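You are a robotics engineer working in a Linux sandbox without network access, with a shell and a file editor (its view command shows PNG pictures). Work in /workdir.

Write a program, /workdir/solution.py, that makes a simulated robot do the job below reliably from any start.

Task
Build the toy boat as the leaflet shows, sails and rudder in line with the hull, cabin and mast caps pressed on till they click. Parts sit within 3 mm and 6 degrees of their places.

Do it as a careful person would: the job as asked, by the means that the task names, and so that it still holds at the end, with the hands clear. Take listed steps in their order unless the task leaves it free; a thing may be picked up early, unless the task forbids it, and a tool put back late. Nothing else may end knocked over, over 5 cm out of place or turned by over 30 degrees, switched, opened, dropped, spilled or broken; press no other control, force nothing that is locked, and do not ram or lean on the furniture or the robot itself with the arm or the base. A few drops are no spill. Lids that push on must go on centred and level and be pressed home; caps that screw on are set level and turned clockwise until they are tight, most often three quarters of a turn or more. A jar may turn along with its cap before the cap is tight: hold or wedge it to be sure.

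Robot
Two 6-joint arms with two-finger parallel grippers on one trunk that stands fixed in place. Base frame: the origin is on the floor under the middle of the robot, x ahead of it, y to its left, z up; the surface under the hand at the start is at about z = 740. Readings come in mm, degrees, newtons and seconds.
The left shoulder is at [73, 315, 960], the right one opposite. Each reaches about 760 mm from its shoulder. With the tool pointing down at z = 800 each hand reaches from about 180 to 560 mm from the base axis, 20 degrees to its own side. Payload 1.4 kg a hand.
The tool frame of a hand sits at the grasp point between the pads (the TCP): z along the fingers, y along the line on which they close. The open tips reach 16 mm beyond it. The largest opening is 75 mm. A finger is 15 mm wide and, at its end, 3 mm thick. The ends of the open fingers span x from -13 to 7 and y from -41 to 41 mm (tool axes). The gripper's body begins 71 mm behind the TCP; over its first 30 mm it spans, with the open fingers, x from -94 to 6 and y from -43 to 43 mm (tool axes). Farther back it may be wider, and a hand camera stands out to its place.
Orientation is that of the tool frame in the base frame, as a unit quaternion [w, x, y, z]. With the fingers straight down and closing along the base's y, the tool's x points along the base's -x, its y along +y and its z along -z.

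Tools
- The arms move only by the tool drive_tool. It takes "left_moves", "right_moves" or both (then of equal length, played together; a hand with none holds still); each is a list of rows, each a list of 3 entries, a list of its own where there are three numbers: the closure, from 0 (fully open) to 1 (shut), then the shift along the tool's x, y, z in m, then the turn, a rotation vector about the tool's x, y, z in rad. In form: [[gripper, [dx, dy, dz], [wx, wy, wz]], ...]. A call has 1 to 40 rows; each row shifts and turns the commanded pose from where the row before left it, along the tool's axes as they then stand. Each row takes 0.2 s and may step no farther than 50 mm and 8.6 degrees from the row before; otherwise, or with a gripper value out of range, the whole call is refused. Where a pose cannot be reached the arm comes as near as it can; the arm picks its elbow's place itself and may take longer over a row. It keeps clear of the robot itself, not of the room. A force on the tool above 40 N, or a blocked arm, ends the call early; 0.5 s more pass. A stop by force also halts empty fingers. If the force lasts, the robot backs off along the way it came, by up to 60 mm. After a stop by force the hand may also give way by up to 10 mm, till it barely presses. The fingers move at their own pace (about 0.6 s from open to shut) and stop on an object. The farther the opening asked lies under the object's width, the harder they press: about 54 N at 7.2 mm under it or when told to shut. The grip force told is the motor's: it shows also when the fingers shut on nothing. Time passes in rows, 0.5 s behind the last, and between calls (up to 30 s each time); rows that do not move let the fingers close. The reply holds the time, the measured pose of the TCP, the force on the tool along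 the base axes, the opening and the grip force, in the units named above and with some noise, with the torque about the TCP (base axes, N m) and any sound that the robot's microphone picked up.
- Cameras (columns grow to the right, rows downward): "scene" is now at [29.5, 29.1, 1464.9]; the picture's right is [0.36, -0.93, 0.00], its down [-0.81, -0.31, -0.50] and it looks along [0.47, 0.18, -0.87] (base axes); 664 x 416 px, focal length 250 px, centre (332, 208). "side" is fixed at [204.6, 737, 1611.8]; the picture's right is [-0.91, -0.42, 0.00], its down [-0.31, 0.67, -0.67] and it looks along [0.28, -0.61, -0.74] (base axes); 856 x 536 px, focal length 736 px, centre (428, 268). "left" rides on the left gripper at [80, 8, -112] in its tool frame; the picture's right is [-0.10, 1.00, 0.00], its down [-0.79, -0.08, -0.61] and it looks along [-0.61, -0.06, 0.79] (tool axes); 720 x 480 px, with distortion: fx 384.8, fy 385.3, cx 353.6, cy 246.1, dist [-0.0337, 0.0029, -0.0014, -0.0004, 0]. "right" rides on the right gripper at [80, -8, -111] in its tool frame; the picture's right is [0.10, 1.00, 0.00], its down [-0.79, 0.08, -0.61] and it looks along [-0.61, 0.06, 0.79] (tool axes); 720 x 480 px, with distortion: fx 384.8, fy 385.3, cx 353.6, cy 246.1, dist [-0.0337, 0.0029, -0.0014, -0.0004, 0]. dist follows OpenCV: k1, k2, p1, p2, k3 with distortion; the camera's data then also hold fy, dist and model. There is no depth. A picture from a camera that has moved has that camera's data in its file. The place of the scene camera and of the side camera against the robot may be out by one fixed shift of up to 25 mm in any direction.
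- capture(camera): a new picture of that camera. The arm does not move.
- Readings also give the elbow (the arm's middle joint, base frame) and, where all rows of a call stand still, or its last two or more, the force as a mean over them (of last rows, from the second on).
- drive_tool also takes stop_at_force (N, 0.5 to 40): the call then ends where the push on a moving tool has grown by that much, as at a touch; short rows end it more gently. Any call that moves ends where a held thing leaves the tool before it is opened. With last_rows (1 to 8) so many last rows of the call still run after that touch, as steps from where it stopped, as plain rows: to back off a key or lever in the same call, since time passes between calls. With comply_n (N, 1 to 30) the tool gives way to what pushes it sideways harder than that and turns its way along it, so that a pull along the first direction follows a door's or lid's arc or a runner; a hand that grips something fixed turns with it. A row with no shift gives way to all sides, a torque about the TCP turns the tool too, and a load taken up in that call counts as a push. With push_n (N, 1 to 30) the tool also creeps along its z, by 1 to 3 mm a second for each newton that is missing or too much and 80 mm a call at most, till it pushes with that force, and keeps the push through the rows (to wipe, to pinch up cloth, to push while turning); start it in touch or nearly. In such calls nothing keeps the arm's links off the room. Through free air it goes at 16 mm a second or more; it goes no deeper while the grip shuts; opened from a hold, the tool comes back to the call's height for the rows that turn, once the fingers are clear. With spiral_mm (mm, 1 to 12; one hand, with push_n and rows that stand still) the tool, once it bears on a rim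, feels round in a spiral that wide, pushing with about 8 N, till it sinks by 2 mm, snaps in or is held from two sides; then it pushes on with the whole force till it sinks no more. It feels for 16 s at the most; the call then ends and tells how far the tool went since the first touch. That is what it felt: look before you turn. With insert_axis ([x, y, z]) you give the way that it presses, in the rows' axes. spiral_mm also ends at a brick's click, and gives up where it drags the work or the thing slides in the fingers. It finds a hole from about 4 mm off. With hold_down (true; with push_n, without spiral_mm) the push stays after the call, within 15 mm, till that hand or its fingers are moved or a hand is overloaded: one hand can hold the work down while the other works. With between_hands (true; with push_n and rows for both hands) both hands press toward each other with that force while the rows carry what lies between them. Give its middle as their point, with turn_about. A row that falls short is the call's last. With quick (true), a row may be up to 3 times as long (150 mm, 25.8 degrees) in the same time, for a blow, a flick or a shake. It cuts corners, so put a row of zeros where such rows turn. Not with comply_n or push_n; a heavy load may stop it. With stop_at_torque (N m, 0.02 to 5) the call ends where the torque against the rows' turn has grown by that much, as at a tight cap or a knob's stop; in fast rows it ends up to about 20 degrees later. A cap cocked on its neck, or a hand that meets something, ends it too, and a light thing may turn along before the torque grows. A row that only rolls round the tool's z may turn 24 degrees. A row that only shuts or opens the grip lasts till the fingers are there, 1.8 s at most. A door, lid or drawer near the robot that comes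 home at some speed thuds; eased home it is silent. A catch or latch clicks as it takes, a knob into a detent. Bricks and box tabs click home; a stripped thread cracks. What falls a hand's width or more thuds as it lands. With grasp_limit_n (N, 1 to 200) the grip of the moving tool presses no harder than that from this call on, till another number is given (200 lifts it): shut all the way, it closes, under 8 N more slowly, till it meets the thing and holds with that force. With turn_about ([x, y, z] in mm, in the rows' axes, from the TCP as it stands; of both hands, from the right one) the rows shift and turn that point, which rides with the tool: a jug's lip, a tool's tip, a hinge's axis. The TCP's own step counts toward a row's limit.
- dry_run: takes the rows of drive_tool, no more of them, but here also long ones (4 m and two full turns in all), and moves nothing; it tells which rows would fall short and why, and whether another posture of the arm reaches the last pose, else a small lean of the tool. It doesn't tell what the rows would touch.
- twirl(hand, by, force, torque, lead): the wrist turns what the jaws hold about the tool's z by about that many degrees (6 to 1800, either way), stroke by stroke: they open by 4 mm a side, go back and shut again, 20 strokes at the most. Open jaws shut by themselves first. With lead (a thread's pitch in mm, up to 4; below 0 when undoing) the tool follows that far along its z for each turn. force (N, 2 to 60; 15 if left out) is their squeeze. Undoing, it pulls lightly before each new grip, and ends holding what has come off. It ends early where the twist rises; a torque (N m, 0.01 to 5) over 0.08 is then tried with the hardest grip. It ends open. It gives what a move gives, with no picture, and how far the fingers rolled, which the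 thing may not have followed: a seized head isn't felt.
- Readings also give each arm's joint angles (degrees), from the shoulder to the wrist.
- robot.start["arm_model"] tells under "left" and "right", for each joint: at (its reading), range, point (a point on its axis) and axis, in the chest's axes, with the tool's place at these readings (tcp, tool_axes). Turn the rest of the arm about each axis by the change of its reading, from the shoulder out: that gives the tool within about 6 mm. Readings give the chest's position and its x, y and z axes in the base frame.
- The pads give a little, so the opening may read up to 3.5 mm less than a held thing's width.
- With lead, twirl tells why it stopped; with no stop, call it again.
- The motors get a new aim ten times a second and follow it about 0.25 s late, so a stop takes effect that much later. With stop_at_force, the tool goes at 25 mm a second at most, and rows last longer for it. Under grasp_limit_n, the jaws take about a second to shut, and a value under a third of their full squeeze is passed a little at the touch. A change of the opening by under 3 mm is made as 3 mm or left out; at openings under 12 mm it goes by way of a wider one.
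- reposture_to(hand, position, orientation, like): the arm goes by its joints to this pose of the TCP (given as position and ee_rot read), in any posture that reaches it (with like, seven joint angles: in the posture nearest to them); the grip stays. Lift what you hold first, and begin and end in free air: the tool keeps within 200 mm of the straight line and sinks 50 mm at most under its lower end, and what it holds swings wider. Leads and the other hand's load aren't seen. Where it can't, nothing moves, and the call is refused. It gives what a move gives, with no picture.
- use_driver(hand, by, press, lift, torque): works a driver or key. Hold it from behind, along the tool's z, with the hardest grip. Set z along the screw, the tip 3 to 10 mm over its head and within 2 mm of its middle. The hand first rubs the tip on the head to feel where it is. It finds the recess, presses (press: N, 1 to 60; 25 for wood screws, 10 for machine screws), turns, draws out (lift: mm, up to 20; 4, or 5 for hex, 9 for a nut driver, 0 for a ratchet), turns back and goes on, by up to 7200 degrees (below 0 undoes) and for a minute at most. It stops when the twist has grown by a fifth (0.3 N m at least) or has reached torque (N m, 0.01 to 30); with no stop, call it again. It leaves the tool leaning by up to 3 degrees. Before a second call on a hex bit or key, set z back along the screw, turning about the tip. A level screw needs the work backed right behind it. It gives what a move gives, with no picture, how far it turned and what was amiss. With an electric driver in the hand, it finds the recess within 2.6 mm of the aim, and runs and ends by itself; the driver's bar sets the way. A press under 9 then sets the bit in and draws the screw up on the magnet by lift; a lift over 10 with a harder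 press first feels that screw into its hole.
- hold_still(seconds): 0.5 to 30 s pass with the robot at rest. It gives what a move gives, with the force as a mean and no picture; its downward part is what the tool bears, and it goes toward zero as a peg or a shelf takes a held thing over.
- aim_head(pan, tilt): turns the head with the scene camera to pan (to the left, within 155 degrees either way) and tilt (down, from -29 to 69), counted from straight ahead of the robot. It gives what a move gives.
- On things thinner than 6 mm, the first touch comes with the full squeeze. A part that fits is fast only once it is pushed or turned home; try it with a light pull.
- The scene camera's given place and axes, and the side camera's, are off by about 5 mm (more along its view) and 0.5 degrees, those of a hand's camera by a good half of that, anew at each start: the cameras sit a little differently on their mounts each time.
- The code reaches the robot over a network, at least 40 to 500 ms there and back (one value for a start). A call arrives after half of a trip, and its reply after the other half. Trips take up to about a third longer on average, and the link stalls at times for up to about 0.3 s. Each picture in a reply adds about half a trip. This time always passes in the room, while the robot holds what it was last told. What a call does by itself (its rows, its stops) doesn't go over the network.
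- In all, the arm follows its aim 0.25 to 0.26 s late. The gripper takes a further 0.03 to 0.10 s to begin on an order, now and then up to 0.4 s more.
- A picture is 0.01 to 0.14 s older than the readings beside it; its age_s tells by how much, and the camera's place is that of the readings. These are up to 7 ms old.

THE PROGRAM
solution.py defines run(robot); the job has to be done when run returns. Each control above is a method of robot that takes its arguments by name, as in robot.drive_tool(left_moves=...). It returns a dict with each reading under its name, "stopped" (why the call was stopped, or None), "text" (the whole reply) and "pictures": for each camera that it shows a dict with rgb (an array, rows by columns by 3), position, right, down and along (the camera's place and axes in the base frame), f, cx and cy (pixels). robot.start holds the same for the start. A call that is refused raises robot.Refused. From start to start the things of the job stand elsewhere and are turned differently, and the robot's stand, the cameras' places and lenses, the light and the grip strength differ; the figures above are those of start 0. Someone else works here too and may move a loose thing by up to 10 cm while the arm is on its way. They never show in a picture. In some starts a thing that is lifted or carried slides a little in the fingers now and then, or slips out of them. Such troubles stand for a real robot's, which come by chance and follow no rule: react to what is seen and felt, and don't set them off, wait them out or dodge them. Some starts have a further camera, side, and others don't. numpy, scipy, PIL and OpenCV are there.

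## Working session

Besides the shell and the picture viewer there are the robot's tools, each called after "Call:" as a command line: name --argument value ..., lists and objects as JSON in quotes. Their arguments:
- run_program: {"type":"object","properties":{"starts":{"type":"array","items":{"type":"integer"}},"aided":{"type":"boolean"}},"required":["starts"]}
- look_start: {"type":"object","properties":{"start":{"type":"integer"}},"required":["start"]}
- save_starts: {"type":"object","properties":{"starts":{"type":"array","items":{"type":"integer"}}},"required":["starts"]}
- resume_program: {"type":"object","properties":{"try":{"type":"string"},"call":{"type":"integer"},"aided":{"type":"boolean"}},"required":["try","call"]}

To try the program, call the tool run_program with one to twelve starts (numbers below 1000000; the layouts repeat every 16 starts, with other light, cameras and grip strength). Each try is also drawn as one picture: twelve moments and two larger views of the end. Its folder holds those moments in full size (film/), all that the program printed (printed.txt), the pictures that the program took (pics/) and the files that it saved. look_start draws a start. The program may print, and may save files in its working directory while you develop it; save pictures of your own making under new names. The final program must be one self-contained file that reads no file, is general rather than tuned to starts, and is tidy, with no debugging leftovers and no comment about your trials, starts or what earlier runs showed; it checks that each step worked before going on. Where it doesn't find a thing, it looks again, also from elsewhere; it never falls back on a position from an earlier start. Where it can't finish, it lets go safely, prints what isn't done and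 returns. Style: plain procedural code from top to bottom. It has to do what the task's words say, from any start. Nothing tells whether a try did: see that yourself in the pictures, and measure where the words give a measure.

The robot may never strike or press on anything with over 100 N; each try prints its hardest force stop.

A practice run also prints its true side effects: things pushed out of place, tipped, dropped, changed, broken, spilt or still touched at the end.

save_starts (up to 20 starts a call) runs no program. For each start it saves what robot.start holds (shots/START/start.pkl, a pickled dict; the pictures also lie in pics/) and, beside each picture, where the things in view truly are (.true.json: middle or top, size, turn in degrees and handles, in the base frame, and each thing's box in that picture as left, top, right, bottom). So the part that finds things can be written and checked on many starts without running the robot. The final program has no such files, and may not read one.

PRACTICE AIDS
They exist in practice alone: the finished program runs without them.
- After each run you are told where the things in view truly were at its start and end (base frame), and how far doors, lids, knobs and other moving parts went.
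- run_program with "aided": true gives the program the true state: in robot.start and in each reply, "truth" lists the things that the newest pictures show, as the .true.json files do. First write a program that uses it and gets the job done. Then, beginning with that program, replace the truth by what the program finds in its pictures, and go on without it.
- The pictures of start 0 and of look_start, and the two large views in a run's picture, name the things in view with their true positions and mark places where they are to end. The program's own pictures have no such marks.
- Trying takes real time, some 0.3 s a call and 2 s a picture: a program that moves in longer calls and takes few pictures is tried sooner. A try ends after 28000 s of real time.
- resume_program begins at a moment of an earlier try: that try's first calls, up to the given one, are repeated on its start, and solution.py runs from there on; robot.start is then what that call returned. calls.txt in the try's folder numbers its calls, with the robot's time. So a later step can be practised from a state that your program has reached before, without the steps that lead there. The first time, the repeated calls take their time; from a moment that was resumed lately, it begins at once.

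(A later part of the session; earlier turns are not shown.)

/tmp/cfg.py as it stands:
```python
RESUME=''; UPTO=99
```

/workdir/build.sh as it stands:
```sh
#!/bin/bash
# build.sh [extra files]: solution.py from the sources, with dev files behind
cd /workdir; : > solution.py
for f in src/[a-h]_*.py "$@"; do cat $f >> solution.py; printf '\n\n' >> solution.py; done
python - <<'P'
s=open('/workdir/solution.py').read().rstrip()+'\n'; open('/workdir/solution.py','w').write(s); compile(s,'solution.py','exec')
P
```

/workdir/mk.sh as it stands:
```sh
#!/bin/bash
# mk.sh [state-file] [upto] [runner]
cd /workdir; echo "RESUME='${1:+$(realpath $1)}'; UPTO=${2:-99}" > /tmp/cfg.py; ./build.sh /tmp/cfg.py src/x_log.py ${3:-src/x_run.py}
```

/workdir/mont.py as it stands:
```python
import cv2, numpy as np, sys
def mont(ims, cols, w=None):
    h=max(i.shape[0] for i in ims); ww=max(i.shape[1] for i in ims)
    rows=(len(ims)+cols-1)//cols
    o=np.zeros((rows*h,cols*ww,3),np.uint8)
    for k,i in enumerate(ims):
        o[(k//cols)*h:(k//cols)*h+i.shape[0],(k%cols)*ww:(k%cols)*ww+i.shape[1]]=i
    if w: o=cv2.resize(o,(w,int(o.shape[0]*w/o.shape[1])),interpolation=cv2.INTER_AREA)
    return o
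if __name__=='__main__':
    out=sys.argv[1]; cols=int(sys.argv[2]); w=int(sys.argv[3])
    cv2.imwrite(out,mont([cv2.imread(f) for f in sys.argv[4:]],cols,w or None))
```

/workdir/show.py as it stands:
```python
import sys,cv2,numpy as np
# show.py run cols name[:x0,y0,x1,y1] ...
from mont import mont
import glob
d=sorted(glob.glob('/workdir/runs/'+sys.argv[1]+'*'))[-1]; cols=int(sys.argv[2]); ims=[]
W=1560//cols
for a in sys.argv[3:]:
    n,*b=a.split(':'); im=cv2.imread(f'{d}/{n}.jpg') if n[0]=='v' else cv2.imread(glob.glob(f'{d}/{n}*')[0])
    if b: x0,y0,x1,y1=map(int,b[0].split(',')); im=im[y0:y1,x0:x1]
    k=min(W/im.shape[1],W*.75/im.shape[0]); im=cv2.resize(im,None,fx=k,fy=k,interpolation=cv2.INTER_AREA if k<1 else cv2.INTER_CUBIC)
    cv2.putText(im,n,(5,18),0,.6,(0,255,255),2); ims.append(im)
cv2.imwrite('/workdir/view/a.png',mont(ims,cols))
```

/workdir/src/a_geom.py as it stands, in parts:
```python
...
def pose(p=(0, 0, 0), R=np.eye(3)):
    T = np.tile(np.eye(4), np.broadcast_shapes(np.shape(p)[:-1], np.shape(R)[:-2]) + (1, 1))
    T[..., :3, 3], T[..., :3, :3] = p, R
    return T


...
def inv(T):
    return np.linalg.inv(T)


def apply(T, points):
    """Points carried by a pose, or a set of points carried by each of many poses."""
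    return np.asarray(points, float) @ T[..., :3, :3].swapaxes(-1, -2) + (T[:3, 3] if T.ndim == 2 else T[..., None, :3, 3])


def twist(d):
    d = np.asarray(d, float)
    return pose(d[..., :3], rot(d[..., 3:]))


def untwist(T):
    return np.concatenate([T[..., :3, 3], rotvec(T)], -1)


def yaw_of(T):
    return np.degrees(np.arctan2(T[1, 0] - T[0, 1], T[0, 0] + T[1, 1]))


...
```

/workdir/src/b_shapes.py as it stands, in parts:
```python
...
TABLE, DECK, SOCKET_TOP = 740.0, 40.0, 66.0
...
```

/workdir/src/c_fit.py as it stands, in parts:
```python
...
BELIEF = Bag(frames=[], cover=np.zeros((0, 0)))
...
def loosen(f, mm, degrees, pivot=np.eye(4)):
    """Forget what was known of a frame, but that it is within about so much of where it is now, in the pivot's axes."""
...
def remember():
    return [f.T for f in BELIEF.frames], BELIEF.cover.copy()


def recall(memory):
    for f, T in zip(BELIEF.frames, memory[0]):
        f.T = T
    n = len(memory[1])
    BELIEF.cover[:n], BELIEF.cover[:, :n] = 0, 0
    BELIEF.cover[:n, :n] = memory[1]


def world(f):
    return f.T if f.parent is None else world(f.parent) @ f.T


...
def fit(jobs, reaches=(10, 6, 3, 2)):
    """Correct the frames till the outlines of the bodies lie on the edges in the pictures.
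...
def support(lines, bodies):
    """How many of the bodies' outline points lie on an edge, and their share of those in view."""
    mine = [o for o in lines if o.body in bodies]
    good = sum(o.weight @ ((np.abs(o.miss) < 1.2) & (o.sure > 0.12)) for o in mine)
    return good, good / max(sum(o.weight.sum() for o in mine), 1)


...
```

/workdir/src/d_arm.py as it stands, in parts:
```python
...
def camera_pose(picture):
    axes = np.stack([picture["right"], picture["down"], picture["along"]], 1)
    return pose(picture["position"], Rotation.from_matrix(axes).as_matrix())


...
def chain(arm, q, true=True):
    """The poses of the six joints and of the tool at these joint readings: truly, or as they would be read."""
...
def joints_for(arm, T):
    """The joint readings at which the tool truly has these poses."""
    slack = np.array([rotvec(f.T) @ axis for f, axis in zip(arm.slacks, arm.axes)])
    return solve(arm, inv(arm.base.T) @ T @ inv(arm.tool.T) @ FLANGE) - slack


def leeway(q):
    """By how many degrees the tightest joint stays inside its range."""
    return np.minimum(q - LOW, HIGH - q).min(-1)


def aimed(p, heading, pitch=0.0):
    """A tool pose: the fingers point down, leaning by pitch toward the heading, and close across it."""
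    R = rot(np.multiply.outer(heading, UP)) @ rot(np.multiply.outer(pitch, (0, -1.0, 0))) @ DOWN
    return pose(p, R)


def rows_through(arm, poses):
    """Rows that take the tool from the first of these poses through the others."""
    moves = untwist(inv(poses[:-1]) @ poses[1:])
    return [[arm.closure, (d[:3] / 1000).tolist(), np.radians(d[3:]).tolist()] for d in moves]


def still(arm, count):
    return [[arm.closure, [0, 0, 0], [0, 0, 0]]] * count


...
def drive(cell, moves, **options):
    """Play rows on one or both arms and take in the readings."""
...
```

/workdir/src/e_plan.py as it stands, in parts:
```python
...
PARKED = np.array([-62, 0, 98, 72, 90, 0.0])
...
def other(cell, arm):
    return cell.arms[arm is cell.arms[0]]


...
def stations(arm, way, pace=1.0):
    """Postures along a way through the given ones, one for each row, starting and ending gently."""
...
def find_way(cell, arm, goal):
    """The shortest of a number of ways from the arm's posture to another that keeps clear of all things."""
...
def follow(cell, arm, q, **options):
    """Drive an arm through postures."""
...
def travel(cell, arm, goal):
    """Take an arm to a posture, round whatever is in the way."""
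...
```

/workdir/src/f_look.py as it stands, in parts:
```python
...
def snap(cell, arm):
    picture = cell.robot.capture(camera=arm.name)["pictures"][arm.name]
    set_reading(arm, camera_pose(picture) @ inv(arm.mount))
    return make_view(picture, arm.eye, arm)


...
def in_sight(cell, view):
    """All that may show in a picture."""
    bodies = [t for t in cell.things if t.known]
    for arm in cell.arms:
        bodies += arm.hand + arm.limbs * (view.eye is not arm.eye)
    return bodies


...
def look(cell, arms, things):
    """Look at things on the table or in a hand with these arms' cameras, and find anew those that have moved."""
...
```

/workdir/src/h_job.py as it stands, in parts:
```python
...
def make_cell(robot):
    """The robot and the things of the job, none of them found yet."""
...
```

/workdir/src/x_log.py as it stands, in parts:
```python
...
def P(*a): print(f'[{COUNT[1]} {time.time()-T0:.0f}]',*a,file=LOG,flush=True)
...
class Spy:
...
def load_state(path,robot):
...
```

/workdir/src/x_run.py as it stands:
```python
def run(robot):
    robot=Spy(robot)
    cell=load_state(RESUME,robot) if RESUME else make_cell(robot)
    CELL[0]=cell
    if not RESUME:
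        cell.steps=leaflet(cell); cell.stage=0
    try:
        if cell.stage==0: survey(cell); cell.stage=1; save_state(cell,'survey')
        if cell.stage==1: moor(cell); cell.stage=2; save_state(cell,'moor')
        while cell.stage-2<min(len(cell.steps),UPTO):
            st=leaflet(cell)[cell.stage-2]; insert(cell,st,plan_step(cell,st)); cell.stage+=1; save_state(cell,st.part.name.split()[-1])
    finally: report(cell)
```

```bash
cd /workdir && cat > lg.sh <<'E'
#!/bin/bash
# lg.sh RUN [from-pattern] [to-pattern]
d=$(ls -d /workdir/runs/$1* | tail -1)
sed -n "/${2:-.}/,/${3:-@@@}/p" $d/log.txt | sed 's/: the force on the tool changed.*//; s/  */ /g' | cut -c1-${W:-200}
E
chmod +x lg.sh; ./lg.sh 009 'state survey' | grep -v ' off ' | head -60
```

```text
[18 47] == state survey
[18 48] berth [310. 40.] -105.0 4.7 False []
[20 53] look v013 hull 355/0.99
[22 54] look v014 hull 381/0.99
[25 56] at grip hull [-2. 0. -1.2 0. -0.1 -0.1]
[26 57] gripped 18.9 20
[29 62] look v015 hull 346/0.97
[29 62] in hand [ 1.4 0.1 12.5 173.6 -36.1 -15. ]
[31 70] look v016 hull 344/0.98
[31 70] in hand [ 1.3 0. 12.5 173.5 -36.2 -14.9]
[34 76] says stopped in row 4 (left hand)
[34 76] down [310.3 39.7 740.1] 0.1
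[37 78] look v017 hull 331/0.99
[37 78] == state moor
[37 79] plan ballast left 2.2 [ 0. -28. 0.] -104.8 23.6
[39 82] look v018 ballast 79/1.00
[42 84] look v019 ballast 87/1.00
[44 85] at grip ballast [-0.1 0.1 0.7 0. -0.2 0.3]
[45 87] gripped 23.0 23.6
[47 89] look v020 ballast 75/0.99
[47 89] in hand [ -3.2 -0. 8.7 -0.6 -152.1 0.3]
[51 101] look v021 ballast 60/0.86 hull 299/0.97 || ballast 34/0.94 hull 366/0.93
[51 101] in hand [ -3. -0. 8.6 -0.5 -152.3 0.4]
[55 104] look v022 ballast 52/0.85 hull 333/0.92 || ballast 30/0.81 hull 364/0.93
[59 107] look v023 ballast 40/0.71 hull 354/0.94 || ballast 29/0.81 hull 360/0.93
[63 110] look v024 ballast 30/0.58 hull 361/0.94 || ballast 32/0.84 hull 358/0.93
[68 114] look v025 ballast 45/0.75 hull 361/0.96 || ballast 33/0.85 hull 359/0.93
[72 117] look v026 ballast 41/0.68 hull 363/0.95 || ballast 36/0.86 hull 361/0.93
[76 119] look v027 ballast 38/0.70 hull 368/0.96 || ballast 34/0.92 hull 359/0.93
[80 123] look v028 ballast 38/0.72 hull 360/0.94 || ballast 34/0.83 hull 362/0.94
[84 126] look v029 ballast 45/0.79 hull 367/0.96 || ballast 36/0.88 hull 363/0.94
[85 127] says stopped in row 3 (left hand)
[85 127] pushed 1.0 18.2 0.3 [-1.2 1.5 -1.5]
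[86 131] says the left tool went since the first touch: [-1.7, -8.9, -6.9] / stopped in row 6 (left hand): it sank and bears again, or is held from two sides; the commanded pose is now the measured on
[86 131] pressed 10 10.9 [ 0.7 -0.9 -0.9]
[89 134] look v030 ballast 15/0.45 hull 401/0.94 || ballast 6/0.32 hull 349/0.92
[89 135] look v031 ballast 21/0.34 hull 385/0.94 || ballast 12/0.44 hull 349/0.92
[89 135] in hand [ -11.1 0.4 5. -0.4 -123. -0.4]
[89 135] seen 0.6 21.0 28.5 [ 0.2 -1.3 -0.2]
[93 141] look v032 ballast 7/0.23 hull 253/0.77 || ballast 16/0.46 hull 318/0.91
[93 141] look v033 ballast 19/0.68 hull 253/0.77 || ballast 21/0.84 hull 317/0.92
[93 141] in hand [ -4. 0.3 8.2 -0.3 -128.6 -0.1]
[97 147] look v034 ballast 30/0.68 hull 417/0.96 || ballast 30/0.79 hull 349/0.93
[101 151] look v035 ballast 29/0.64 hull 426/0.97 || ballast 35/0.90 hull 351/0.93
[105 155] look v036 ballast 16/0.52 hull 420/0.91 || ballast 28/0.78 hull 348/0.92
[109 159] look v037 ballast 27/0.60 hull 414/0.96 || ballast 33/0.82 hull 349/0.92
[113 163] look v038 ballast 29/0.63 hull 413/0.96 || ballast 33/0.82 hull 345/0.91
[117 168] look v039 ballast 29/0.67 hull 419/0.96 || ballast 29/0.78 hull 346/0.92
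[122 172] look v040 ballast 24/0.57 hull 436/0.95 || ballast 30/0.79 hull 351/0.93
[126 175] look v041 ballast 18/0.60 hull 430/0.94 || ballast 30/0.77 hull 348/0.92
[127 177] says stopped in row 3 (left hand)
[127 177] pushed 1.2 17.9 0.4 [ 1.2 -2. -1.8]
[128 193] says the left tool went since the first touch: [-0.1, -0.8, 0.2]
[128 193] pressed 10 4.3 [-0.4 -0.5 5.7]
[131 196] look v042 hull 147/0.47 || ballast 13/0.81 hull 158/0.46
[131 198] seek hull 0.61 319 0.92 [312.3 40.7 740. ] -109
[131 199] look v043 hull 301/0.90 || ballast 14/0.88 hull 317/0.92
[131 199] in hand [ -3.1 0. 7.3 -0.3 -127. 0.2]
[131 199] seen 1.4 4.3 3.7 [ 3.6 -1.6 3.2]
[132 204] says stopped in row 2 (left hand)
```

```bash
cd /workdir && ./lg.sh 009 'state moor' | grep ' off ' | head -10; python show.py 009 2 v029_0:500,400,1000,800 v029_1:500,500,1000,900 v030_0:500,400,1000,800 v030_1:500,500,1000,900
```

```text
[51 101] off 7.9 22.9 0.9 0.0 [-6.1 4.9] [0.5 0.2 0.2 0.5 1.5 2.1]
[55 104] off 2.2 8.3 0.1 0.0 [-0.8 -2. ] [0.4 0.2 0.2 0.5 1.1 2. ]
[59 107] off 2.2 2.6 0.3 0.0 [-2.1 -0.8] [0.4 0.2 0.3 0.4 1. 2. ]
[63 110] off 2.1 2.3 0.3 0.0 [-2.1 -0. ] [0.4 0.2 0.3 0.4 0.9 2. ]
[68 114] off 2.3 4.4 0.3 0.0 [-2. -1.2] [0.3 0.2 0.3 0.4 0.9 1.9]
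[72 117] off 1.8 3.2 0.1 0.0 [-1.8 0.2] [0.3 0.2 0.3 0.4 0.8 1.9]
[76 119] off 1.8 2.2 0.2 0.0 [-1.6 -0.9] [0.3 0.2 0.3 0.4 0.8 1.8]
[80 123] off 2.2 2.7 0.1 0.0 [-2.2 -0.3] [0.3 0.2 0.3 0.4 0.8 1.8]
[93 141] off 0.6 -2.1 5.2 0.0 [-0.2 -0.5] [0.7 0.4 0.3 1. 1.7 1.5]
[97 147] off 3.4 2.0 0.6 0.0 [-3.4 -0.4] [0.5 0.3 0.3 0.8 1.2 1.5]
```

View /workdir/view/a.png

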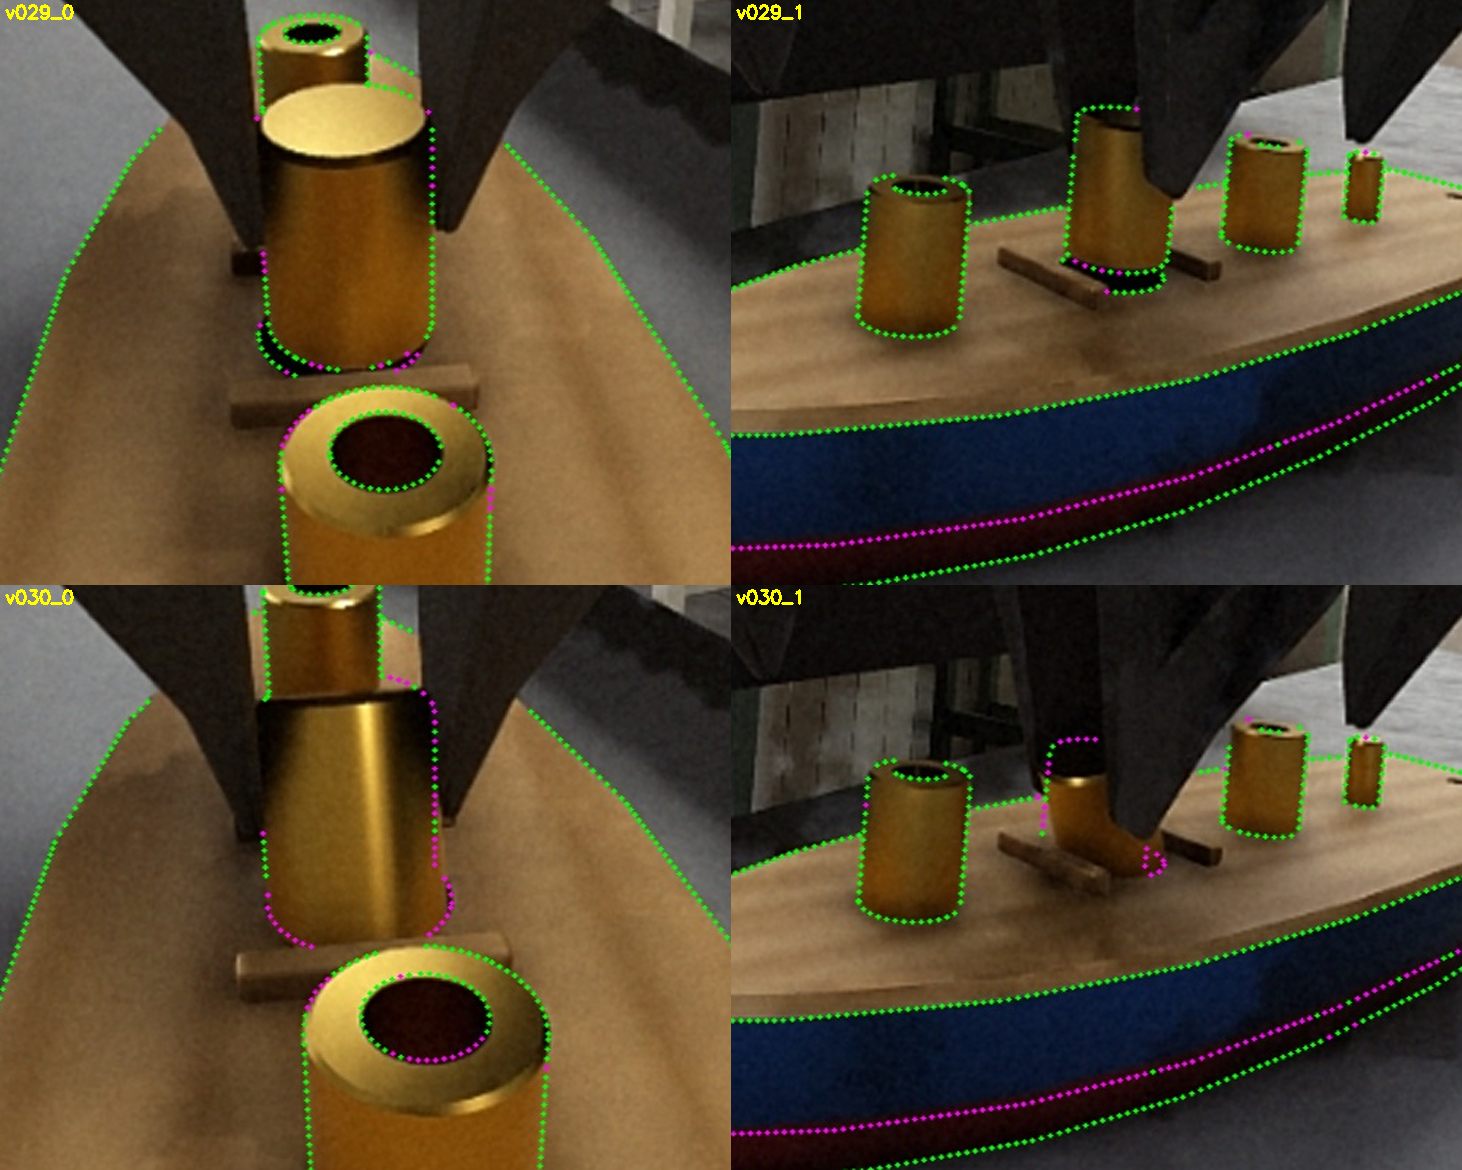

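```bash
cd /workdir && ls runs/009_start13/*.pkl && cat > src/x_probe3.py <<'E'
def run(robot):
    robot=Spy(robot); cell=load_state(RESUME,robot); arm=cell.arms[0]
    goal=aimed(apply(world(cell.hull),(0,0,DECK+55)),yaw_of(world(cell.hull))+180,28)
    goal=max([aimed(goal[:3,3],h,28) for h in (yaw_of(world(cell.hull)),yaw_of(world(cell.hull))+180)],key=lambda T:leeway(joints_for(arm,T)))
    arm.closure=0; travel(cell,arm,joints_for(arm,goal)); look(cell,[arm],[cell.hull]); P(arm.q)
    cmd=arm.q.copy(); q0=cmd.copy(); data=[]
    for j,step in enumerate((.2,.2,.2,.5,.5,.6)):
        for s in [1]*6+[-1]*12+[1]*6:
            new=cmd.copy(); new[j]+=s*step
            r=drive(cell,{arm:rows_through(arm,chain(arm,np.array([cmd,new]),False)[:,-1])}); cmd=new; q1=arm.q.copy()
            view=snap(cell,arm); mem=remember(); BELIEF.cover[:]=0
            loosen(cell.hull,5,3); lines=fit([(view,[cell.hull],in_sight(cell,view))],(10,6,3,2,2))
            T=inv(world(cell.hull))@world(arm.tool); g=support(lines,[cell.hull]); recall(mem)
            data.append(dict(j=j,cmd=cmd-q0,q1=q1,q=arm.q.copy(),true=T,model=inv(world(cell.hull))@world(arm.tool),g=g,f=arm.force,hull=world(cell.hull),qt=joints_for(arm,world(cell.hull)@T)))
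    pickle.dump(data,open('data.pkl','wb'))
E
./mk.sh runs/009_start13/state_0078_moor.pkl 99 src/x_probe3.py
```

```text
runs/009_start13/state_0018_survey.pkl
runs/009_start13/state_0037_moor.pkl
```

Call:
resume_program --try "runs/009_start13" --call 78 --aided true

```text
start 13: the program crashed; ended at 134 s after 0 calls; force stops 0; side effects: boat ballast is still touched; picture: runs/010_start13/film.png
truly, at the start (base frame, mm): boat hull middle [475.0, 119.0, 773.0], turned 168.0 degrees; ballast weight middle [626.0, 240.0, 756.0], turned 0.0 degrees; life ring middle [599.0, -144.0, 747.0], turned -84.0 degrees; rudder middle [500.0, 359.0, 769.0], turned 101.0 degrees; mast middle [379.0, 455.0, 827.0], turned -79.0 degrees; white sail middle [433.0, 443.0, 831.0], turned -79.0 degrees; mast middle [391.0, 396.0, 827.0], turned -79.0 degrees; red sail middle [482.0, 453.0, 831.0], turned -79.0 degrees; boat cabin middle [499.0, -115.0, 751.0], turned 64.0 degrees; mast cap middle [443.0, -8.0, 750.0], turned 156.0 degrees; mast cap middle [591.0, -42.0, 750.0], turned -24.0 degrees; rigging block middle [435.0, 420.0, 777.0], turned -79.0 degrees
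truly, at the end (base frame, mm): boat hull middle [307.0, 33.0, 773.0], turned -105.0 degrees; ballast weight middle [302.0, 16.0, 799.0], turned -104.0 degrees; life ring middle [599.0, -144.0, 747.0], turned -84.0 degrees; rudder middle [500.0, 359.0, 769.0], turned 101.0 degrees; mast middle [379.0, 455.0, 827.0], turned -79.0 degrees; white sail middle [433.0, 443.0, 831.0], turned -79.0 degrees; mast middle [391.0, 396.0, 827.0], turned -79.0 degrees; red sail middle [482.0, 453.0, 831.0], turned -79.0 degrees; boat cabin middle [499.0, -115.0, 751.0], turned 64.0 degrees; mast cap middle [443.0, -8.0, 750.0], turned 156.0 degrees; mast cap middle [591.0, -42.0, 750.0], turned -24.0 degrees; rigging block middle [435.0, 420.0, 777.0], turned -79.0 degrees; leaflet middle [794.0, -88.0, 873.0], turned -84.0 degrees
Traceback (most recent call last):
  File "solution.py", line 1477, in run
    robot=Spy(robot); cell=load_state(RESUME,robot); arm=cell.arms[0]
                           ~~~~~~~~~~^^^^^^^^^^^^^^
  File "solution.py", line 1462, in load_state
    root,out,n=pickle.load(open(path,'rb'))[0]; bags=[Bag() for _ in out]
                           ~~~~^^^^^^^^^^^
FileNotFoundError: [Errno 2] No such file or directory: '/workdir/runs/009_start13/state_0078_moor.pkl'
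```

```bash
cd /workdir && ./mk.sh runs/009_start13/state_0037_moor.pkl 99 src/x_probe3.py
```

```text
(no output)
```

Call:
resume_program --try "runs/009_start13" --call 37 --aided true

```text
start 13: the program ran to its end; ended at 294 s after 290 calls; force stops 0; side effects: none; picture: runs/011_start13/film.png
truly, at the start (base frame, mm): boat hull middle [475.0, 119.0, 773.0], turned 168.0 degrees; ballast weight middle [626.0, 240.0, 756.0], turned 0.0 degrees; life ring middle [599.0, -144.0, 747.0], turned -84.0 degrees; rudder middle [500.0, 359.0, 769.0], turned 101.0 degrees; mast middle [379.0, 455.0, 827.0], turned -79.0 degrees; white sail middle [433.0, 443.0, 831.0], turned -79.0 degrees; mast middle [391.0, 396.0, 827.0], turned -79.0 degrees; red sail middle [482.0, 453.0, 831.0], turned -79.0 degrees; boat cabin middle [499.0, -115.0, 751.0], turned 64.0 degrees; mast cap middle [443.0, -8.0, 750.0], turned 156.0 degrees; mast cap middle [591.0, -42.0, 750.0], turned -24.0 degrees; rigging block middle [435.0, 420.0, 777.0], turned -79.0 degrees
truly, at the end (base frame, mm): boat hull middle [307.0, 33.0, 773.0], turned -105.0 degrees; ballast weight middle [626.0, 240.0, 756.0], turned 0.0 degrees; life ring middle [599.0, -144.0, 747.0], turned -84.0 degrees; rudder middle [500.0, 359.0, 769.0], turned 101.0 degrees; mast middle [379.0, 455.0, 827.0], turned -79.0 degrees; white sail middle [433.0, 443.0, 831.0], turned -79.0 degrees; mast middle [391.0, 396.0, 827.0], turned -79.0 degrees; red sail middle [482.0, 453.0, 831.0], turned -79.0 degrees; boat cabin middle [499.0, -115.0, 751.0], turned 64.0 degrees; mast cap middle [443.0, -8.0, 750.0], turned 156.0 degrees; mast cap middle [591.0, -42.0, 750.0], turned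 -24.0 degrees; rigging block middle [435.0, 420.0, 777.0], turned -79.0 degrees
```

```bash
cd /workdir && python - <<'E'
from dev import *
D=pickle.load(open('runs/011_start13/data.pkl','rb'))
print(D[0]['q'],D[0]['g'])
im=np.full((900,1500,3),255,np.uint8)
for j in range(6):
    d=[x for x in D if x['j']==j]
    c=np.array([x['cmd'][j] for x in d]); q=np.array([x['q'][j] for x in d]); t=np.array([x['qt'][j] for x in d]); q1=np.array([x['q1'][j] for x in d])
    o=q.mean(); x0,y0=(j%3)*500,(j//3)*450; k=150/np.abs(c).max()
    for arr,col in ((c,(0,0,0)),(q-o,(255,0,0)),(t-t.mean(),(0,0,255))):
        pts=np.array([(x0+20+i*19,y0+225-k*v) for i,v in enumerate(arr)]).astype(np.int32); cv2.polylines(im,[pts],False,col,1,cv2.LINE_AA)
        for p in pts: cv2.circle(im,tuple(p),3,col,-1)
    cv2.putText(im,'J%d amp %.1f'%(j+1,np.abs(c).max()),(x0+10,y0+20),0,.6,(0,0,0),1)
    print(j,'t-q',(t-q-(t-q).mean()).round(2)); print('  q-c',(q-c-(q-c).mean()).round(2)); print('  others q ptp',np.ptp([x['q'] for x in d],axis=0),'true',np.ptp([x['qt'] for x in d],axis=0), np.abs(q1-q).max())
cv2.imwrite('view/a.png',im)
E
```

```text
[ 42.08  18.28 117.77  28.56  64.78 -57.42] (np.float64(371.5), np.float64(0.9402682865097444))
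0 t-q [-0.08 -0.14 -0.15 -0.17 -0.16 -0.12 -0.04  0.12  0.16  0.17  0.22  0.17  0.14  0.18  0.14  0.16  0.09  0.2  -0.12 -0.16 -0.17 -0.16 -0.13 -0.13]
  q-c [-0.15 -0.02 -0.02  0.05  0.07  0.04  0.11  0.13  0.1   0.04 -0.02  0.08  0.13  0.18  0.1  -0.23  0.05 -0.19 -0.01 -0.05 -0.13 -0.08 -0.14 -0.05]
  others q ptp [2.63 0.2  0.43 0.53 0.22 0.39] true [2.31 0.34 0.6  0.64 0.2  0.3 ] 0.3018563865499502
1 t-q [-0.04 -0.06 -0.03  0.03  0.06 -0.06 -0.06 -0.04 -0.01 -0.05  0.04  0.03  0.09  0.09  0.01  0.04  0.02  0.05 -0.01 -0.   -0.05 -0.02  0.02 -0.05]
  q-c [-0.28 -0.32 -0.52 -0.14 -0.16 -0.35 -0.13  0.07  0.23  0.09  0.28  0.18  0.32  0.37  0.18  0.36  0.54  0.14 -0.01 -0.23 -0.35 -0.31  0.11 -0.07]
  others q ptp [0.27 1.94 0.93 0.75 0.21 0.08] true [0.13 1.93 0.9  0.72 0.26 0.07] 0.3408117667962003
2 t-q [-0.13  0.01 -0.1  -0.01  0.1   0.   -0.08 -0.1  -0.02  0.04  0.01  0.09  0.16  0.06 -0.07  0.01  0.01  0.04 -0.03 -0.   -0.06  0.01  0.12 -0.05]
  q-c [ 0.08  0.16  0.42  0.38  0.38 -0.07 -0.23 -0.26  0.03 -0.19 -0.2  -0.18 -0.2  -0.02 -0.18 -0.32 -0.11  0.09 -0.08  0.    0.06  0.2   0.09  0.14]
  others q ptp [0.31 0.32 2.51 0.87 0.18 0.08] true [0.06 0.43 2.6  1.03 0.24 0.06] 0.7095312793588562
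3 t-q [-0.03 -0.06  0.01 -0.05 -0.   -0.13 -0.03 -0.02  0.04  0.04  0.07  0.07  0.06 -0.01  0.07 -0.04  0.06  0.05 -0.02  0.06 -0.07 -0.02 -0.04 -0.01]
  q-c [-0.56 -0.36 -0.22 -0.09 -0.64 -0.47  0.09  0.09  0.22  0.28  0.36  0.28  0.48  0.33  0.31  0.28  0.1   0.26 -0.31 -0.08  0.07  0.17 -0.46 -0.14]
  others q ptp [0.31 0.2  0.6  5.4  0.11 0.12] true [0.14 0.3  0.69 5.4  0.13 0.12] 0.40972966322022586
4 t-q [ 0.01 -0.02 -0.03 -0.02 -0.04 -0.05 -0.01  0.02  0.05 -0.03  0.01  0.03  0.01  0.02  0.   -0.01  0.03  0.01  0.05  0.02  0.01 -0.01 -0.02 -0.01]
  q-c [ 0.03 -0.28 -0.41 -0.5  -0.37 -0.43  0.04  0.09  0.22  0.27  0.45  0.21  0.42  0.23  0.37  0.41  0.26  0.47 -0.03 -0.09 -0.15 -0.25 -0.37 -0.58]
  others q ptp [0.22 0.21 0.65 0.52 5.11 0.18] true [0.08 0.25 0.66 0.48 5.06 0.18] 0.2540688905718227
5 t-q [-0.02 -0.02 -0.03 -0.06  0.01 -0.07 -0.04  0.05  0.05  0.04  0.02  0.05  0.03  0.03  0.04  0.04  0.01  0.05  0.   -0.08 -0.07 -0.03  0.    0.03]
  q-c [-0.09 -0.38 -0.3  -0.67 -0.48 -0.21  0.36  0.67  0.37  0.49  0.53  0.43  0.34  0.44  0.32  0.41  0.16  0.26 -0.3  -0.5  -0.26 -0.58 -0.25 -0.76]
  others q ptp [0.33 0.31 0.55 0.56 0.18 6.73] true [0.08 0.29 0.55 0.51 0.22 6.62] 0.4731689473771894
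```

View /workdir/view/a.png

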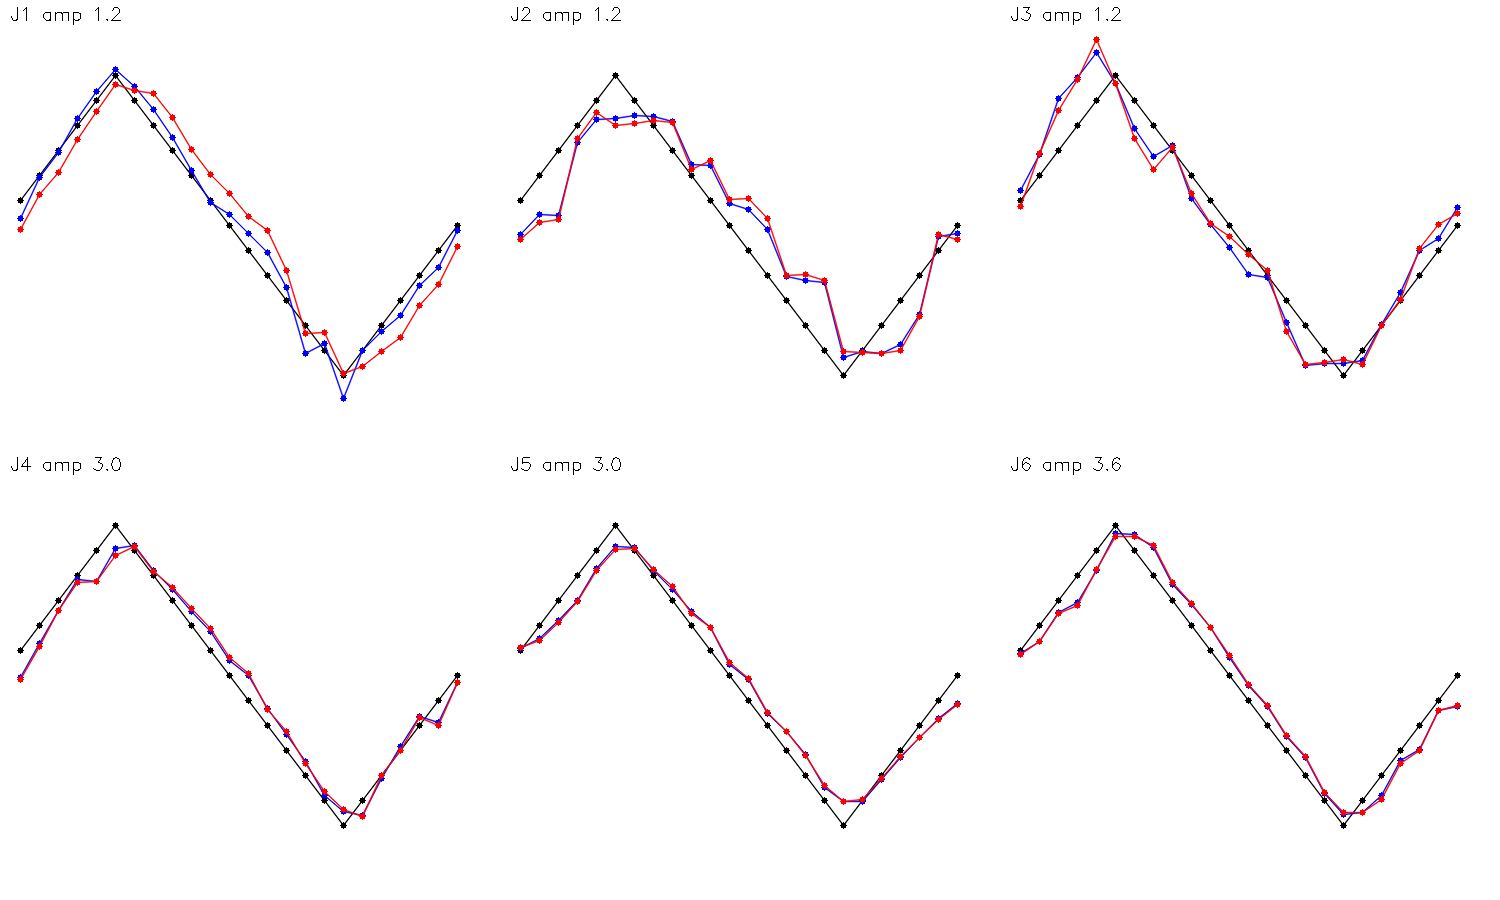

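```bash
cd /workdir && python - <<'E'
from dev import *
D=pickle.load(open('runs/011_start13/data.pkl','rb'))
q=np.array([x['q'] for x in D]); q1=np.array([x['q1'] for x in D]); c=np.array([x['cmd'] for x in D]); t=np.array([x['qt'] for x in D])
im=np.full((1080,1500,3),255,np.uint8)
for j in range(6):
    o=(q-c)[:,j].mean(); y0=90+j*180
    cv2.line(im,(0,y0),(1500,y0),(200,200,200))
    seq=np.stack([q1[:,j]-c[:,j]-o,q[:,j]-c[:,j]-o],1).ravel()
    pts=np.array([(20+i*5,y0-110*v) for i,v in enumerate(seq)]).astype(np.int32); cv2.polylines(im,[pts],False,(255,0,0),1,cv2.LINE_AA)
    for p in pts[1::2]: cv2.circle(im,tuple(p),2,(0,0,255),-1)
    cv2.line(im,(20+j*240,y0+85),(20+j*240+240,y0+85),(0,160,0),3)
cv2.imwrite('view/a.png',im)
print(open('runs/011_start13/calls.txt').read().split('\n')[60:66])
E
```

```text
['61 110.4 s capture', '62 111.5 s drive_tool', '63 111.8 s capture', '64 112.9 s drive_tool', '65 113.1 s capture', '66 114.3 s drive_tool']
```

View /workdir/view/a.png

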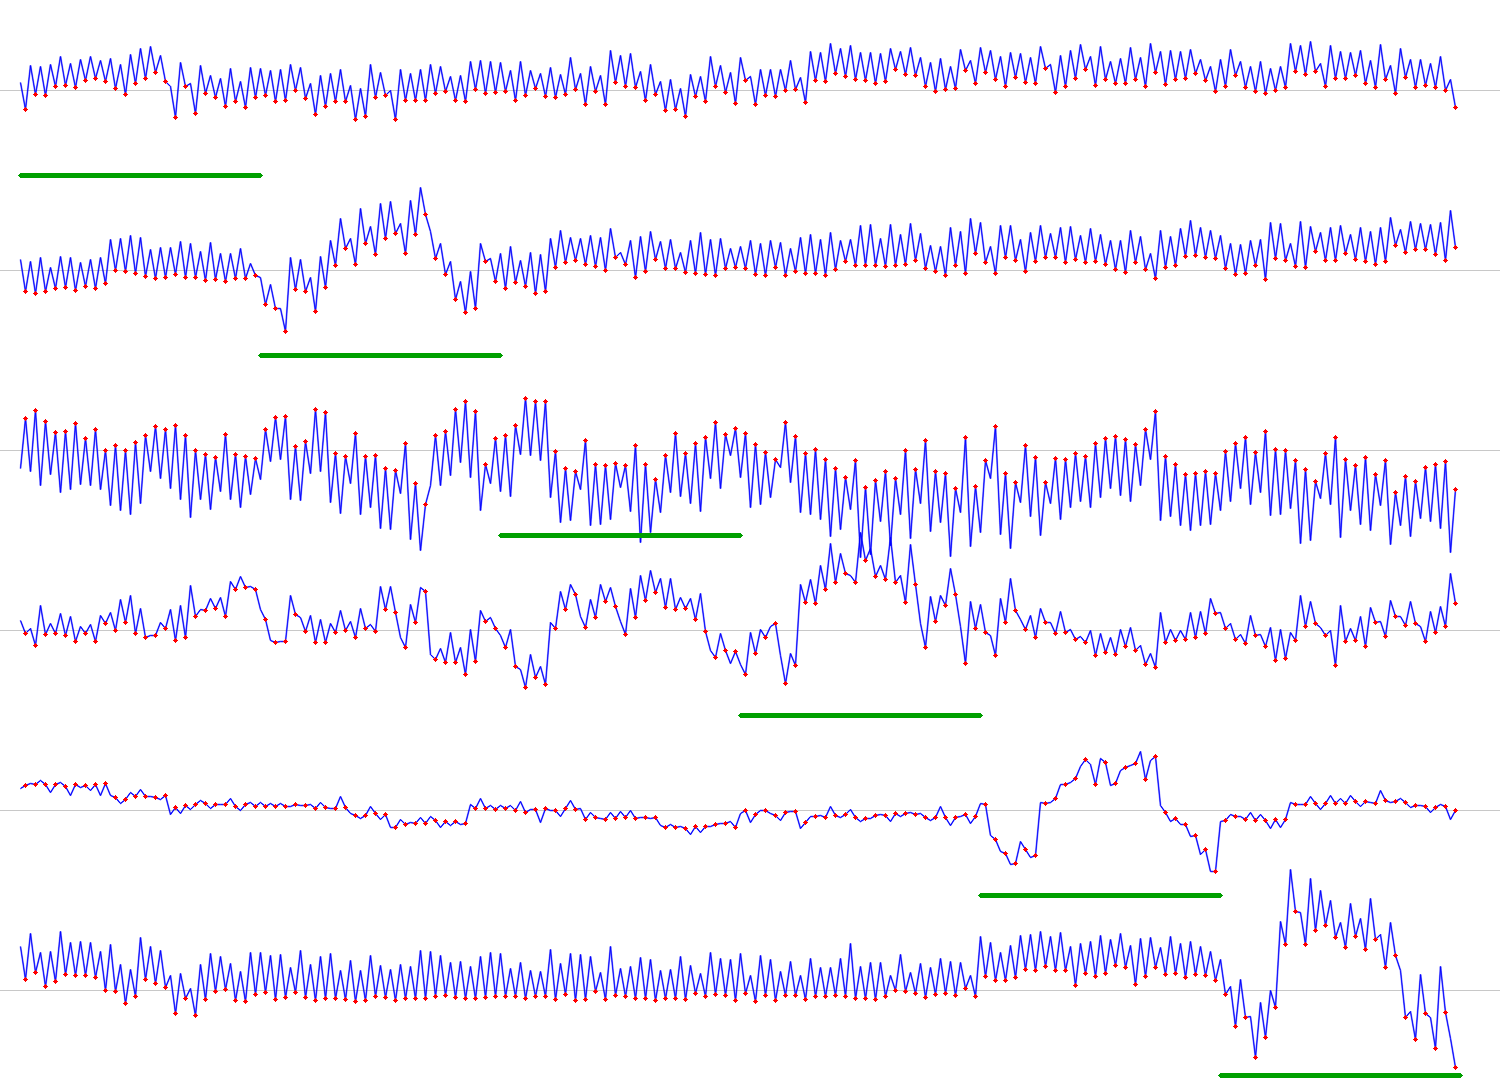

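```bash
cd /workdir && cat > src/x_probe3.py <<'E'
def run(robot):
    robot=Spy(robot); np.set_printoptions(precision=2)
    def rd(r,n):
        w,x,y,z=r[n+'_ee_rot']; return pose(r[n+'_position'],Rotation.from_quat([x,y,z,w]).as_matrix())
    cell=make_cell(robot)
    for a in cell.arms: P(a.name,untwist(a.mount))
    for k in range(4):
        for a in cell.arms:
            r=drive(cell,{a:still(a,1)}) if k==0 else follow(cell,a,stations(a,np.array([a.q,a.q+np.array([-8,-3,-3,-8,6,12])])))
            c=robot.capture(camera=a.name)
            if k==0: P(list(c.keys()),c['text'][:600],{k:v for k,v in c['pictures'][a.name].items() if k!='rgb'},r['text'][:300])
            P(a.name,untwist(inv(rd(r,a.name))@camera_pose(c['pictures'][a.name])),untwist(inv(rd(c,a.name))@camera_pose(c['pictures'][a.name])) if a.name+'_position' in c else None)
E
./mk.sh "" 99 src/x_probe3.py
```

```text
(no output)
```

Call:
run_program --starts '[13]' --aided true

```text
start 13: the program ran to its end; ended at 18 s after 16 calls; force stops 0; side effects: none; picture: runs/012_start13/film.png
truly, at the start (base frame, mm): boat hull middle [475.0, 119.0, 773.0], turned 168.0 degrees; ballast weight middle [626.0, 240.0, 756.0], turned 0.0 degrees; life ring middle [599.0, -144.0, 747.0], turned -84.0 degrees; rudder middle [500.0, 359.0, 769.0], turned 101.0 degrees; mast middle [379.0, 455.0, 827.0], turned -79.0 degrees; white sail middle [433.0, 443.0, 831.0], turned -79.0 degrees; mast middle [391.0, 396.0, 827.0], turned -79.0 degrees; red sail middle [482.0, 453.0, 831.0], turned -79.0 degrees; boat cabin middle [499.0, -115.0, 751.0], turned 64.0 degrees; mast cap middle [443.0, -8.0, 750.0], turned 156.0 degrees; mast cap middle [591.0, -42.0, 750.0], turned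 -24.0 degrees; rigging block middle [435.0, 420.0, 777.0], turned -79.0 degrees
truly, at the end (base frame, mm): boat hull middle [475.0, 119.0, 773.0], turned 168.0 degrees; ballast weight middle [626.0, 240.0, 756.0], turned 0.0 degrees; life ring middle [599.0, -144.0, 747.0], turned -84.0 degrees; rudder middle [500.0, 359.0, 769.0], turned 101.0 degrees; mast middle [379.0, 455.0, 827.0], turned -79.0 degrees; white sail middle [433.0, 443.0, 831.0], turned -79.0 degrees; mast middle [391.0, 396.0, 827.0], turned -79.0 degrees; red sail middle [482.0, 453.0, 831.0], turned -79.0 degrees; boat cabin middle [499.0, -115.0, 751.0], turned 64.0 degrees; mast cap middle [443.0, -8.0, 750.0], turned 156.0 degrees; mast cap middle [591.0, -42.0, 750.0], turned -24.0 degrees; rigging block middle [435.0, 420.0, 777.0], turned -79.0 degrees
```

```bash
cd /workdir && W=1500 ./lg.sh 012 | head -50
```

```text
[0 0] left [ 79.39 8.8 -109.91 -28.44 -31.4 91.72]
[0 0] right [ 79.72 -8.02 -110.5 -30.58 -27.8 81.18]
[2 1] ['stopped', 'text', 'taken', 'truth', 'pictures'] taken {'position': array([ 244.3, 236.6, 1082.4]), 'right': array([0.1 , 0.99, 0.01]), 'down': array([ 0.78, -0.09, 0.62]), 'along': array([ 0.61, -0.06, -0.79]), 'f': 384.8, 'cx': 353.6, 'cy': 246.1, 'fy': 385.3, 'dist': array([-0.03, 0. , -0. , -0. , 0. ]), 'model': 'radial', 'age_s': 0.037} time_s: 0.9
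left_position: [324.3, 228.2, 972.9]
left_ee_rot: [0.003, 0.003, 1.0, 0.004]
left_contact_force: [-0.1, 0.7, 0.0]
left_mean force: [-0.65, -0.1, 0.14]
left_wrist_torque: [-0.01, 0.0, 0.0]
left_opening: 75.1
left_gripper_force: 0.0
left_joint angles: [13.4, 9.5, 0.0, 95.8, 74.4, 90.5, 13.
[2 1] left [ 79.39 8.8 -109.91 -28.47 -31.39 91.7 ] None
[4 2] ['stopped', 'text', 'taken', 'truth', 'pictures'] taken {'position': array([ 212.1, -420.2, 1085.4]), 'right': array([-0.09, 1. , -0.01]), 'down': array([0.79, 0.07, 0.61]), 'along': array([ 0.61, 0.05, -0.79]), 'f': 384.8, 'cx': 353.6, 'cy': 246.1, 'fy': 385.3, 'dist': array([-0.03, 0. , -0. , -0. , 0. ]), 'model': 'radial', 'age_s': 0.029} time_s: 2.2
left_position: [324.3, 228.2, 972.9]
left_ee_rot: [0.003, 0.003, 1.0, 0.004]
left_contact_force: [0.3, -0.4, -0.8]
left_mean force: [-0.2, 0.25, 0.02]
left_wrist_torque: [0.0, -0.03, 0.02]
left_opening: 75.1
left_gripper_force: 0.1
left_joint angles: [13.4, 9.5, 0.0, 95.8, 74.4, 90.5, 13
[4 2] right [ 79.72 -8.02 -110.5 -30.56 -27.79 81.18] None
[6 4] left [ 79.6 8.69 -110.04 -28.41 -31.41 91.85] None
[8 6] right [ 80.03 -7.77 -110.48 -30.59 -27.82 81.24] None
[10 7] left [ 79.89 8.46 -109.68 -28.4 -31.47 91.73] None
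[12 9] right [ 80.37 -7.22 -110.44 -30.63 -27.81 81.17] None
[14 11] left [ 80.29 8.49 -109.97 -28.27 -31.37 91.79] None
[16 13] right [ 80.55 -7.99 -110.78 -30.63 -27.68 81.12] None
```

```bash
cd /workdir && cat > src/x_probe3.py <<'E'
def run(robot):
    robot=Spy(robot); np.set_printoptions(precision=2)
    def rd(r,n):
        w,x,y,z=r[n+'_ee_rot']; return pose(r[n+'_position'],Rotation.from_quat([x,y,z,w]).as_matrix())
    cell=make_cell(robot); data={}; rg=np.random.default_rng(1)
    for a in cell.arms:
        travel(cell,other(cell,a),PARKED)
        data[a.name]=[(rd(robot.start,a.name),camera_pose(robot.start['pictures'][a.name]))]
        while len(data[a.name])<14:
            q=rg.uniform([-40,0,60,0,50,-90],[30,30,110,70,130,90])
            if chain(a,q)[-1][2,3]<960 or find_way(cell,a,q) is None: continue
            travel(cell,a,q); r=drive(cell,{a:still(a,3)}); c=robot.capture(camera=a.name)
            data[a.name].append((rd(r,a.name),camera_pose(c['pictures'][a.name])))
    P(repr(c['pictures']['right']['right'].tolist()),c['pictures']['right']['position'].tolist())
    pickle.dump(data,open('data.pkl','wb'))
E
./mk.sh "" 99 src/x_probe3.py
```

```text
(no output)
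```

Call:
run_program --starts '[13]' --aided true

```text
start 13: the program ran to its end; ended at 156 s after 80 calls; force stops 0; side effects: none; picture: runs/013_start13/film.png
truly, at the start (base frame, mm): boat hull middle [475.0, 119.0, 773.0], turned 168.0 degrees; ballast weight middle [626.0, 240.0, 756.0], turned 0.0 degrees; life ring middle [599.0, -144.0, 747.0], turned -84.0 degrees; rudder middle [500.0, 359.0, 769.0], turned 101.0 degrees; mast middle [379.0, 455.0, 827.0], turned -79.0 degrees; white sail middle [433.0, 443.0, 831.0], turned -79.0 degrees; mast middle [391.0, 396.0, 827.0], turned -79.0 degrees; red sail middle [482.0, 453.0, 831.0], turned -79.0 degrees; boat cabin middle [499.0, -115.0, 751.0], turned 64.0 degrees; mast cap middle [443.0, -8.0, 750.0], turned 156.0 degrees; mast cap middle [591.0, -42.0, 750.0], turned -24.0 degrees; rigging block middle [435.0, 420.0, 777.0], turned -79.0 degrees
truly, at the end (base frame, mm): boat hull middle [475.0, 119.0, 773.0], turned 168.0 degrees; ballast weight middle [626.0, 240.0, 756.0], turned 0.0 degrees; life ring middle [599.0, -144.0, 747.0], turned -84.0 degrees; rudder middle [500.0, 359.0, 769.0], turned 101.0 degrees; mast middle [379.0, 455.0, 827.0], turned -79.0 degrees; white sail middle [433.0, 443.0, 831.0], turned -79.0 degrees; mast middle [391.0, 396.0, 827.0], turned -79.0 degrees; red sail middle [482.0, 453.0, 831.0], turned -79.0 degrees; boat cabin middle [499.0, -115.0, 751.0], turned 64.0 degrees; mast cap middle [443.0, -8.0, 750.0], turned 156.0 degrees; mast cap middle [591.0, -42.0, 750.0], turned -24.0 degrees; rigging block middle [435.0, 420.0, 777.0], turned -79.0 degrees
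```

```bash
cd /workdir && ./lg.sh 013 | tail -1; python - <<'E'
from dev import *
from scipy.optimize import least_squares
D=pickle.load(open('runs/013_start13/data.pkl','rb'))
for n,d in D.items():
    R=np.array([x[0] for x in d]); C=np.array([x[1] for x in d]); M0=inv(R[0])@C[0]
    print(n,np.array([untwist(inv(M0)@inv(r)@c) for r,c in d]).round(1))
    f=lambda x:(untwist(inv(twist(x[:6])@R@M0@twist(x[6:]))@C)*[1,1,1,2,2,2]).ravel()
    s=least_squares(f,np.zeros(12)); print(s.x[:6],(M0@twist(s.x[6:]))[:3,3],s.fun.reshape(-1,6).std(0))
E
```

```text
[80 86] [0.0351, 0.9969, -0.0702] [467.5, -413.3, 1118.2]
left [[ 0.   0.   0.  -0.   0.  -0. ]
 [-0.1 -0.4 -0.8 -0.   0.  -0. ]
 [-0.5 -1.1 -1.7 -0.1 -0.   0. ]
 [ 0.1 -1.1 -1.6 -0.1 -0.1  0. ]
 [ 0.2  0.1 -0.3  0.1 -0.   0. ]
 [ 0.4  0.8 -0.6  0.  -0.1  0. ]
 [-0.5 -0.5  0.  -0.  -0.1  0.1]
 [ 0.2 -0.6 -1.2  0.1 -0.  -0.1]
 [-0.2 -0.2 -0.4 -0.  -0.1  0. ]
 [-1.2  0.1  0.1 -0.1  0.   0.1]
 [-1.2 -0.2 -0.4  0.  -0.   0. ]
 [ 0.6 -0.  -0.8  0.  -0.1  0. ]
 [-1.2 -0.8 -2.2  0.1  0.   0.1]
 [-1.1 -1.  -2.8 -0.   0.   0.1]]
[ 0.51  1.03 -1.67  0.02 -0.   -0.  ] [  79.97    7.94 -111.57] [0.17 0.18 0.13 0.1  0.09 0.11]
right [[-0.   0.   0.  -0.  -0.  -0. ]
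 [ 0.1 -0.3 -0.1 -0.   0.1 -0.1]
 [-0.5  0.  -1.5  0.   0.1 -0.1]
 [-0.  -0.6 -1.  -0.   0.  -0.1]
 [ 0.1 -0.6 -1.1  0.   0.1 -0.1]
 [ 0.8 -0.8 -1.2  0.   0.1 -0.2]
 [ 0.1 -0.3 -0.4  0.   0.  -0. ]
 [-0.7  0.1 -0.3 -0.1  0.1 -0.1]
 [-0.2 -0.2 -0.1  0.1  0.1  0. ]
 [-0.7  0.2 -0.3  0.   0.2 -0.1]
 [ 1.  -0.4 -0.8  0.  -0.  -0. ]
 [ 0.  -0.4 -1.3  0.1 -0.  -0.2]
 [-0.1 -0.5 -0.5 -0.1  0.1 -0.1]
 [-0.2 -0.7 -1.1 -0.   0.1 -0.1]]
[ 0.74 -0.59 -1.18 -0.01 -0.02  0.  ] [  80.1    -7.85 -111.53] [0.17 0.15 0.1  0.07 0.09 0.09]
```

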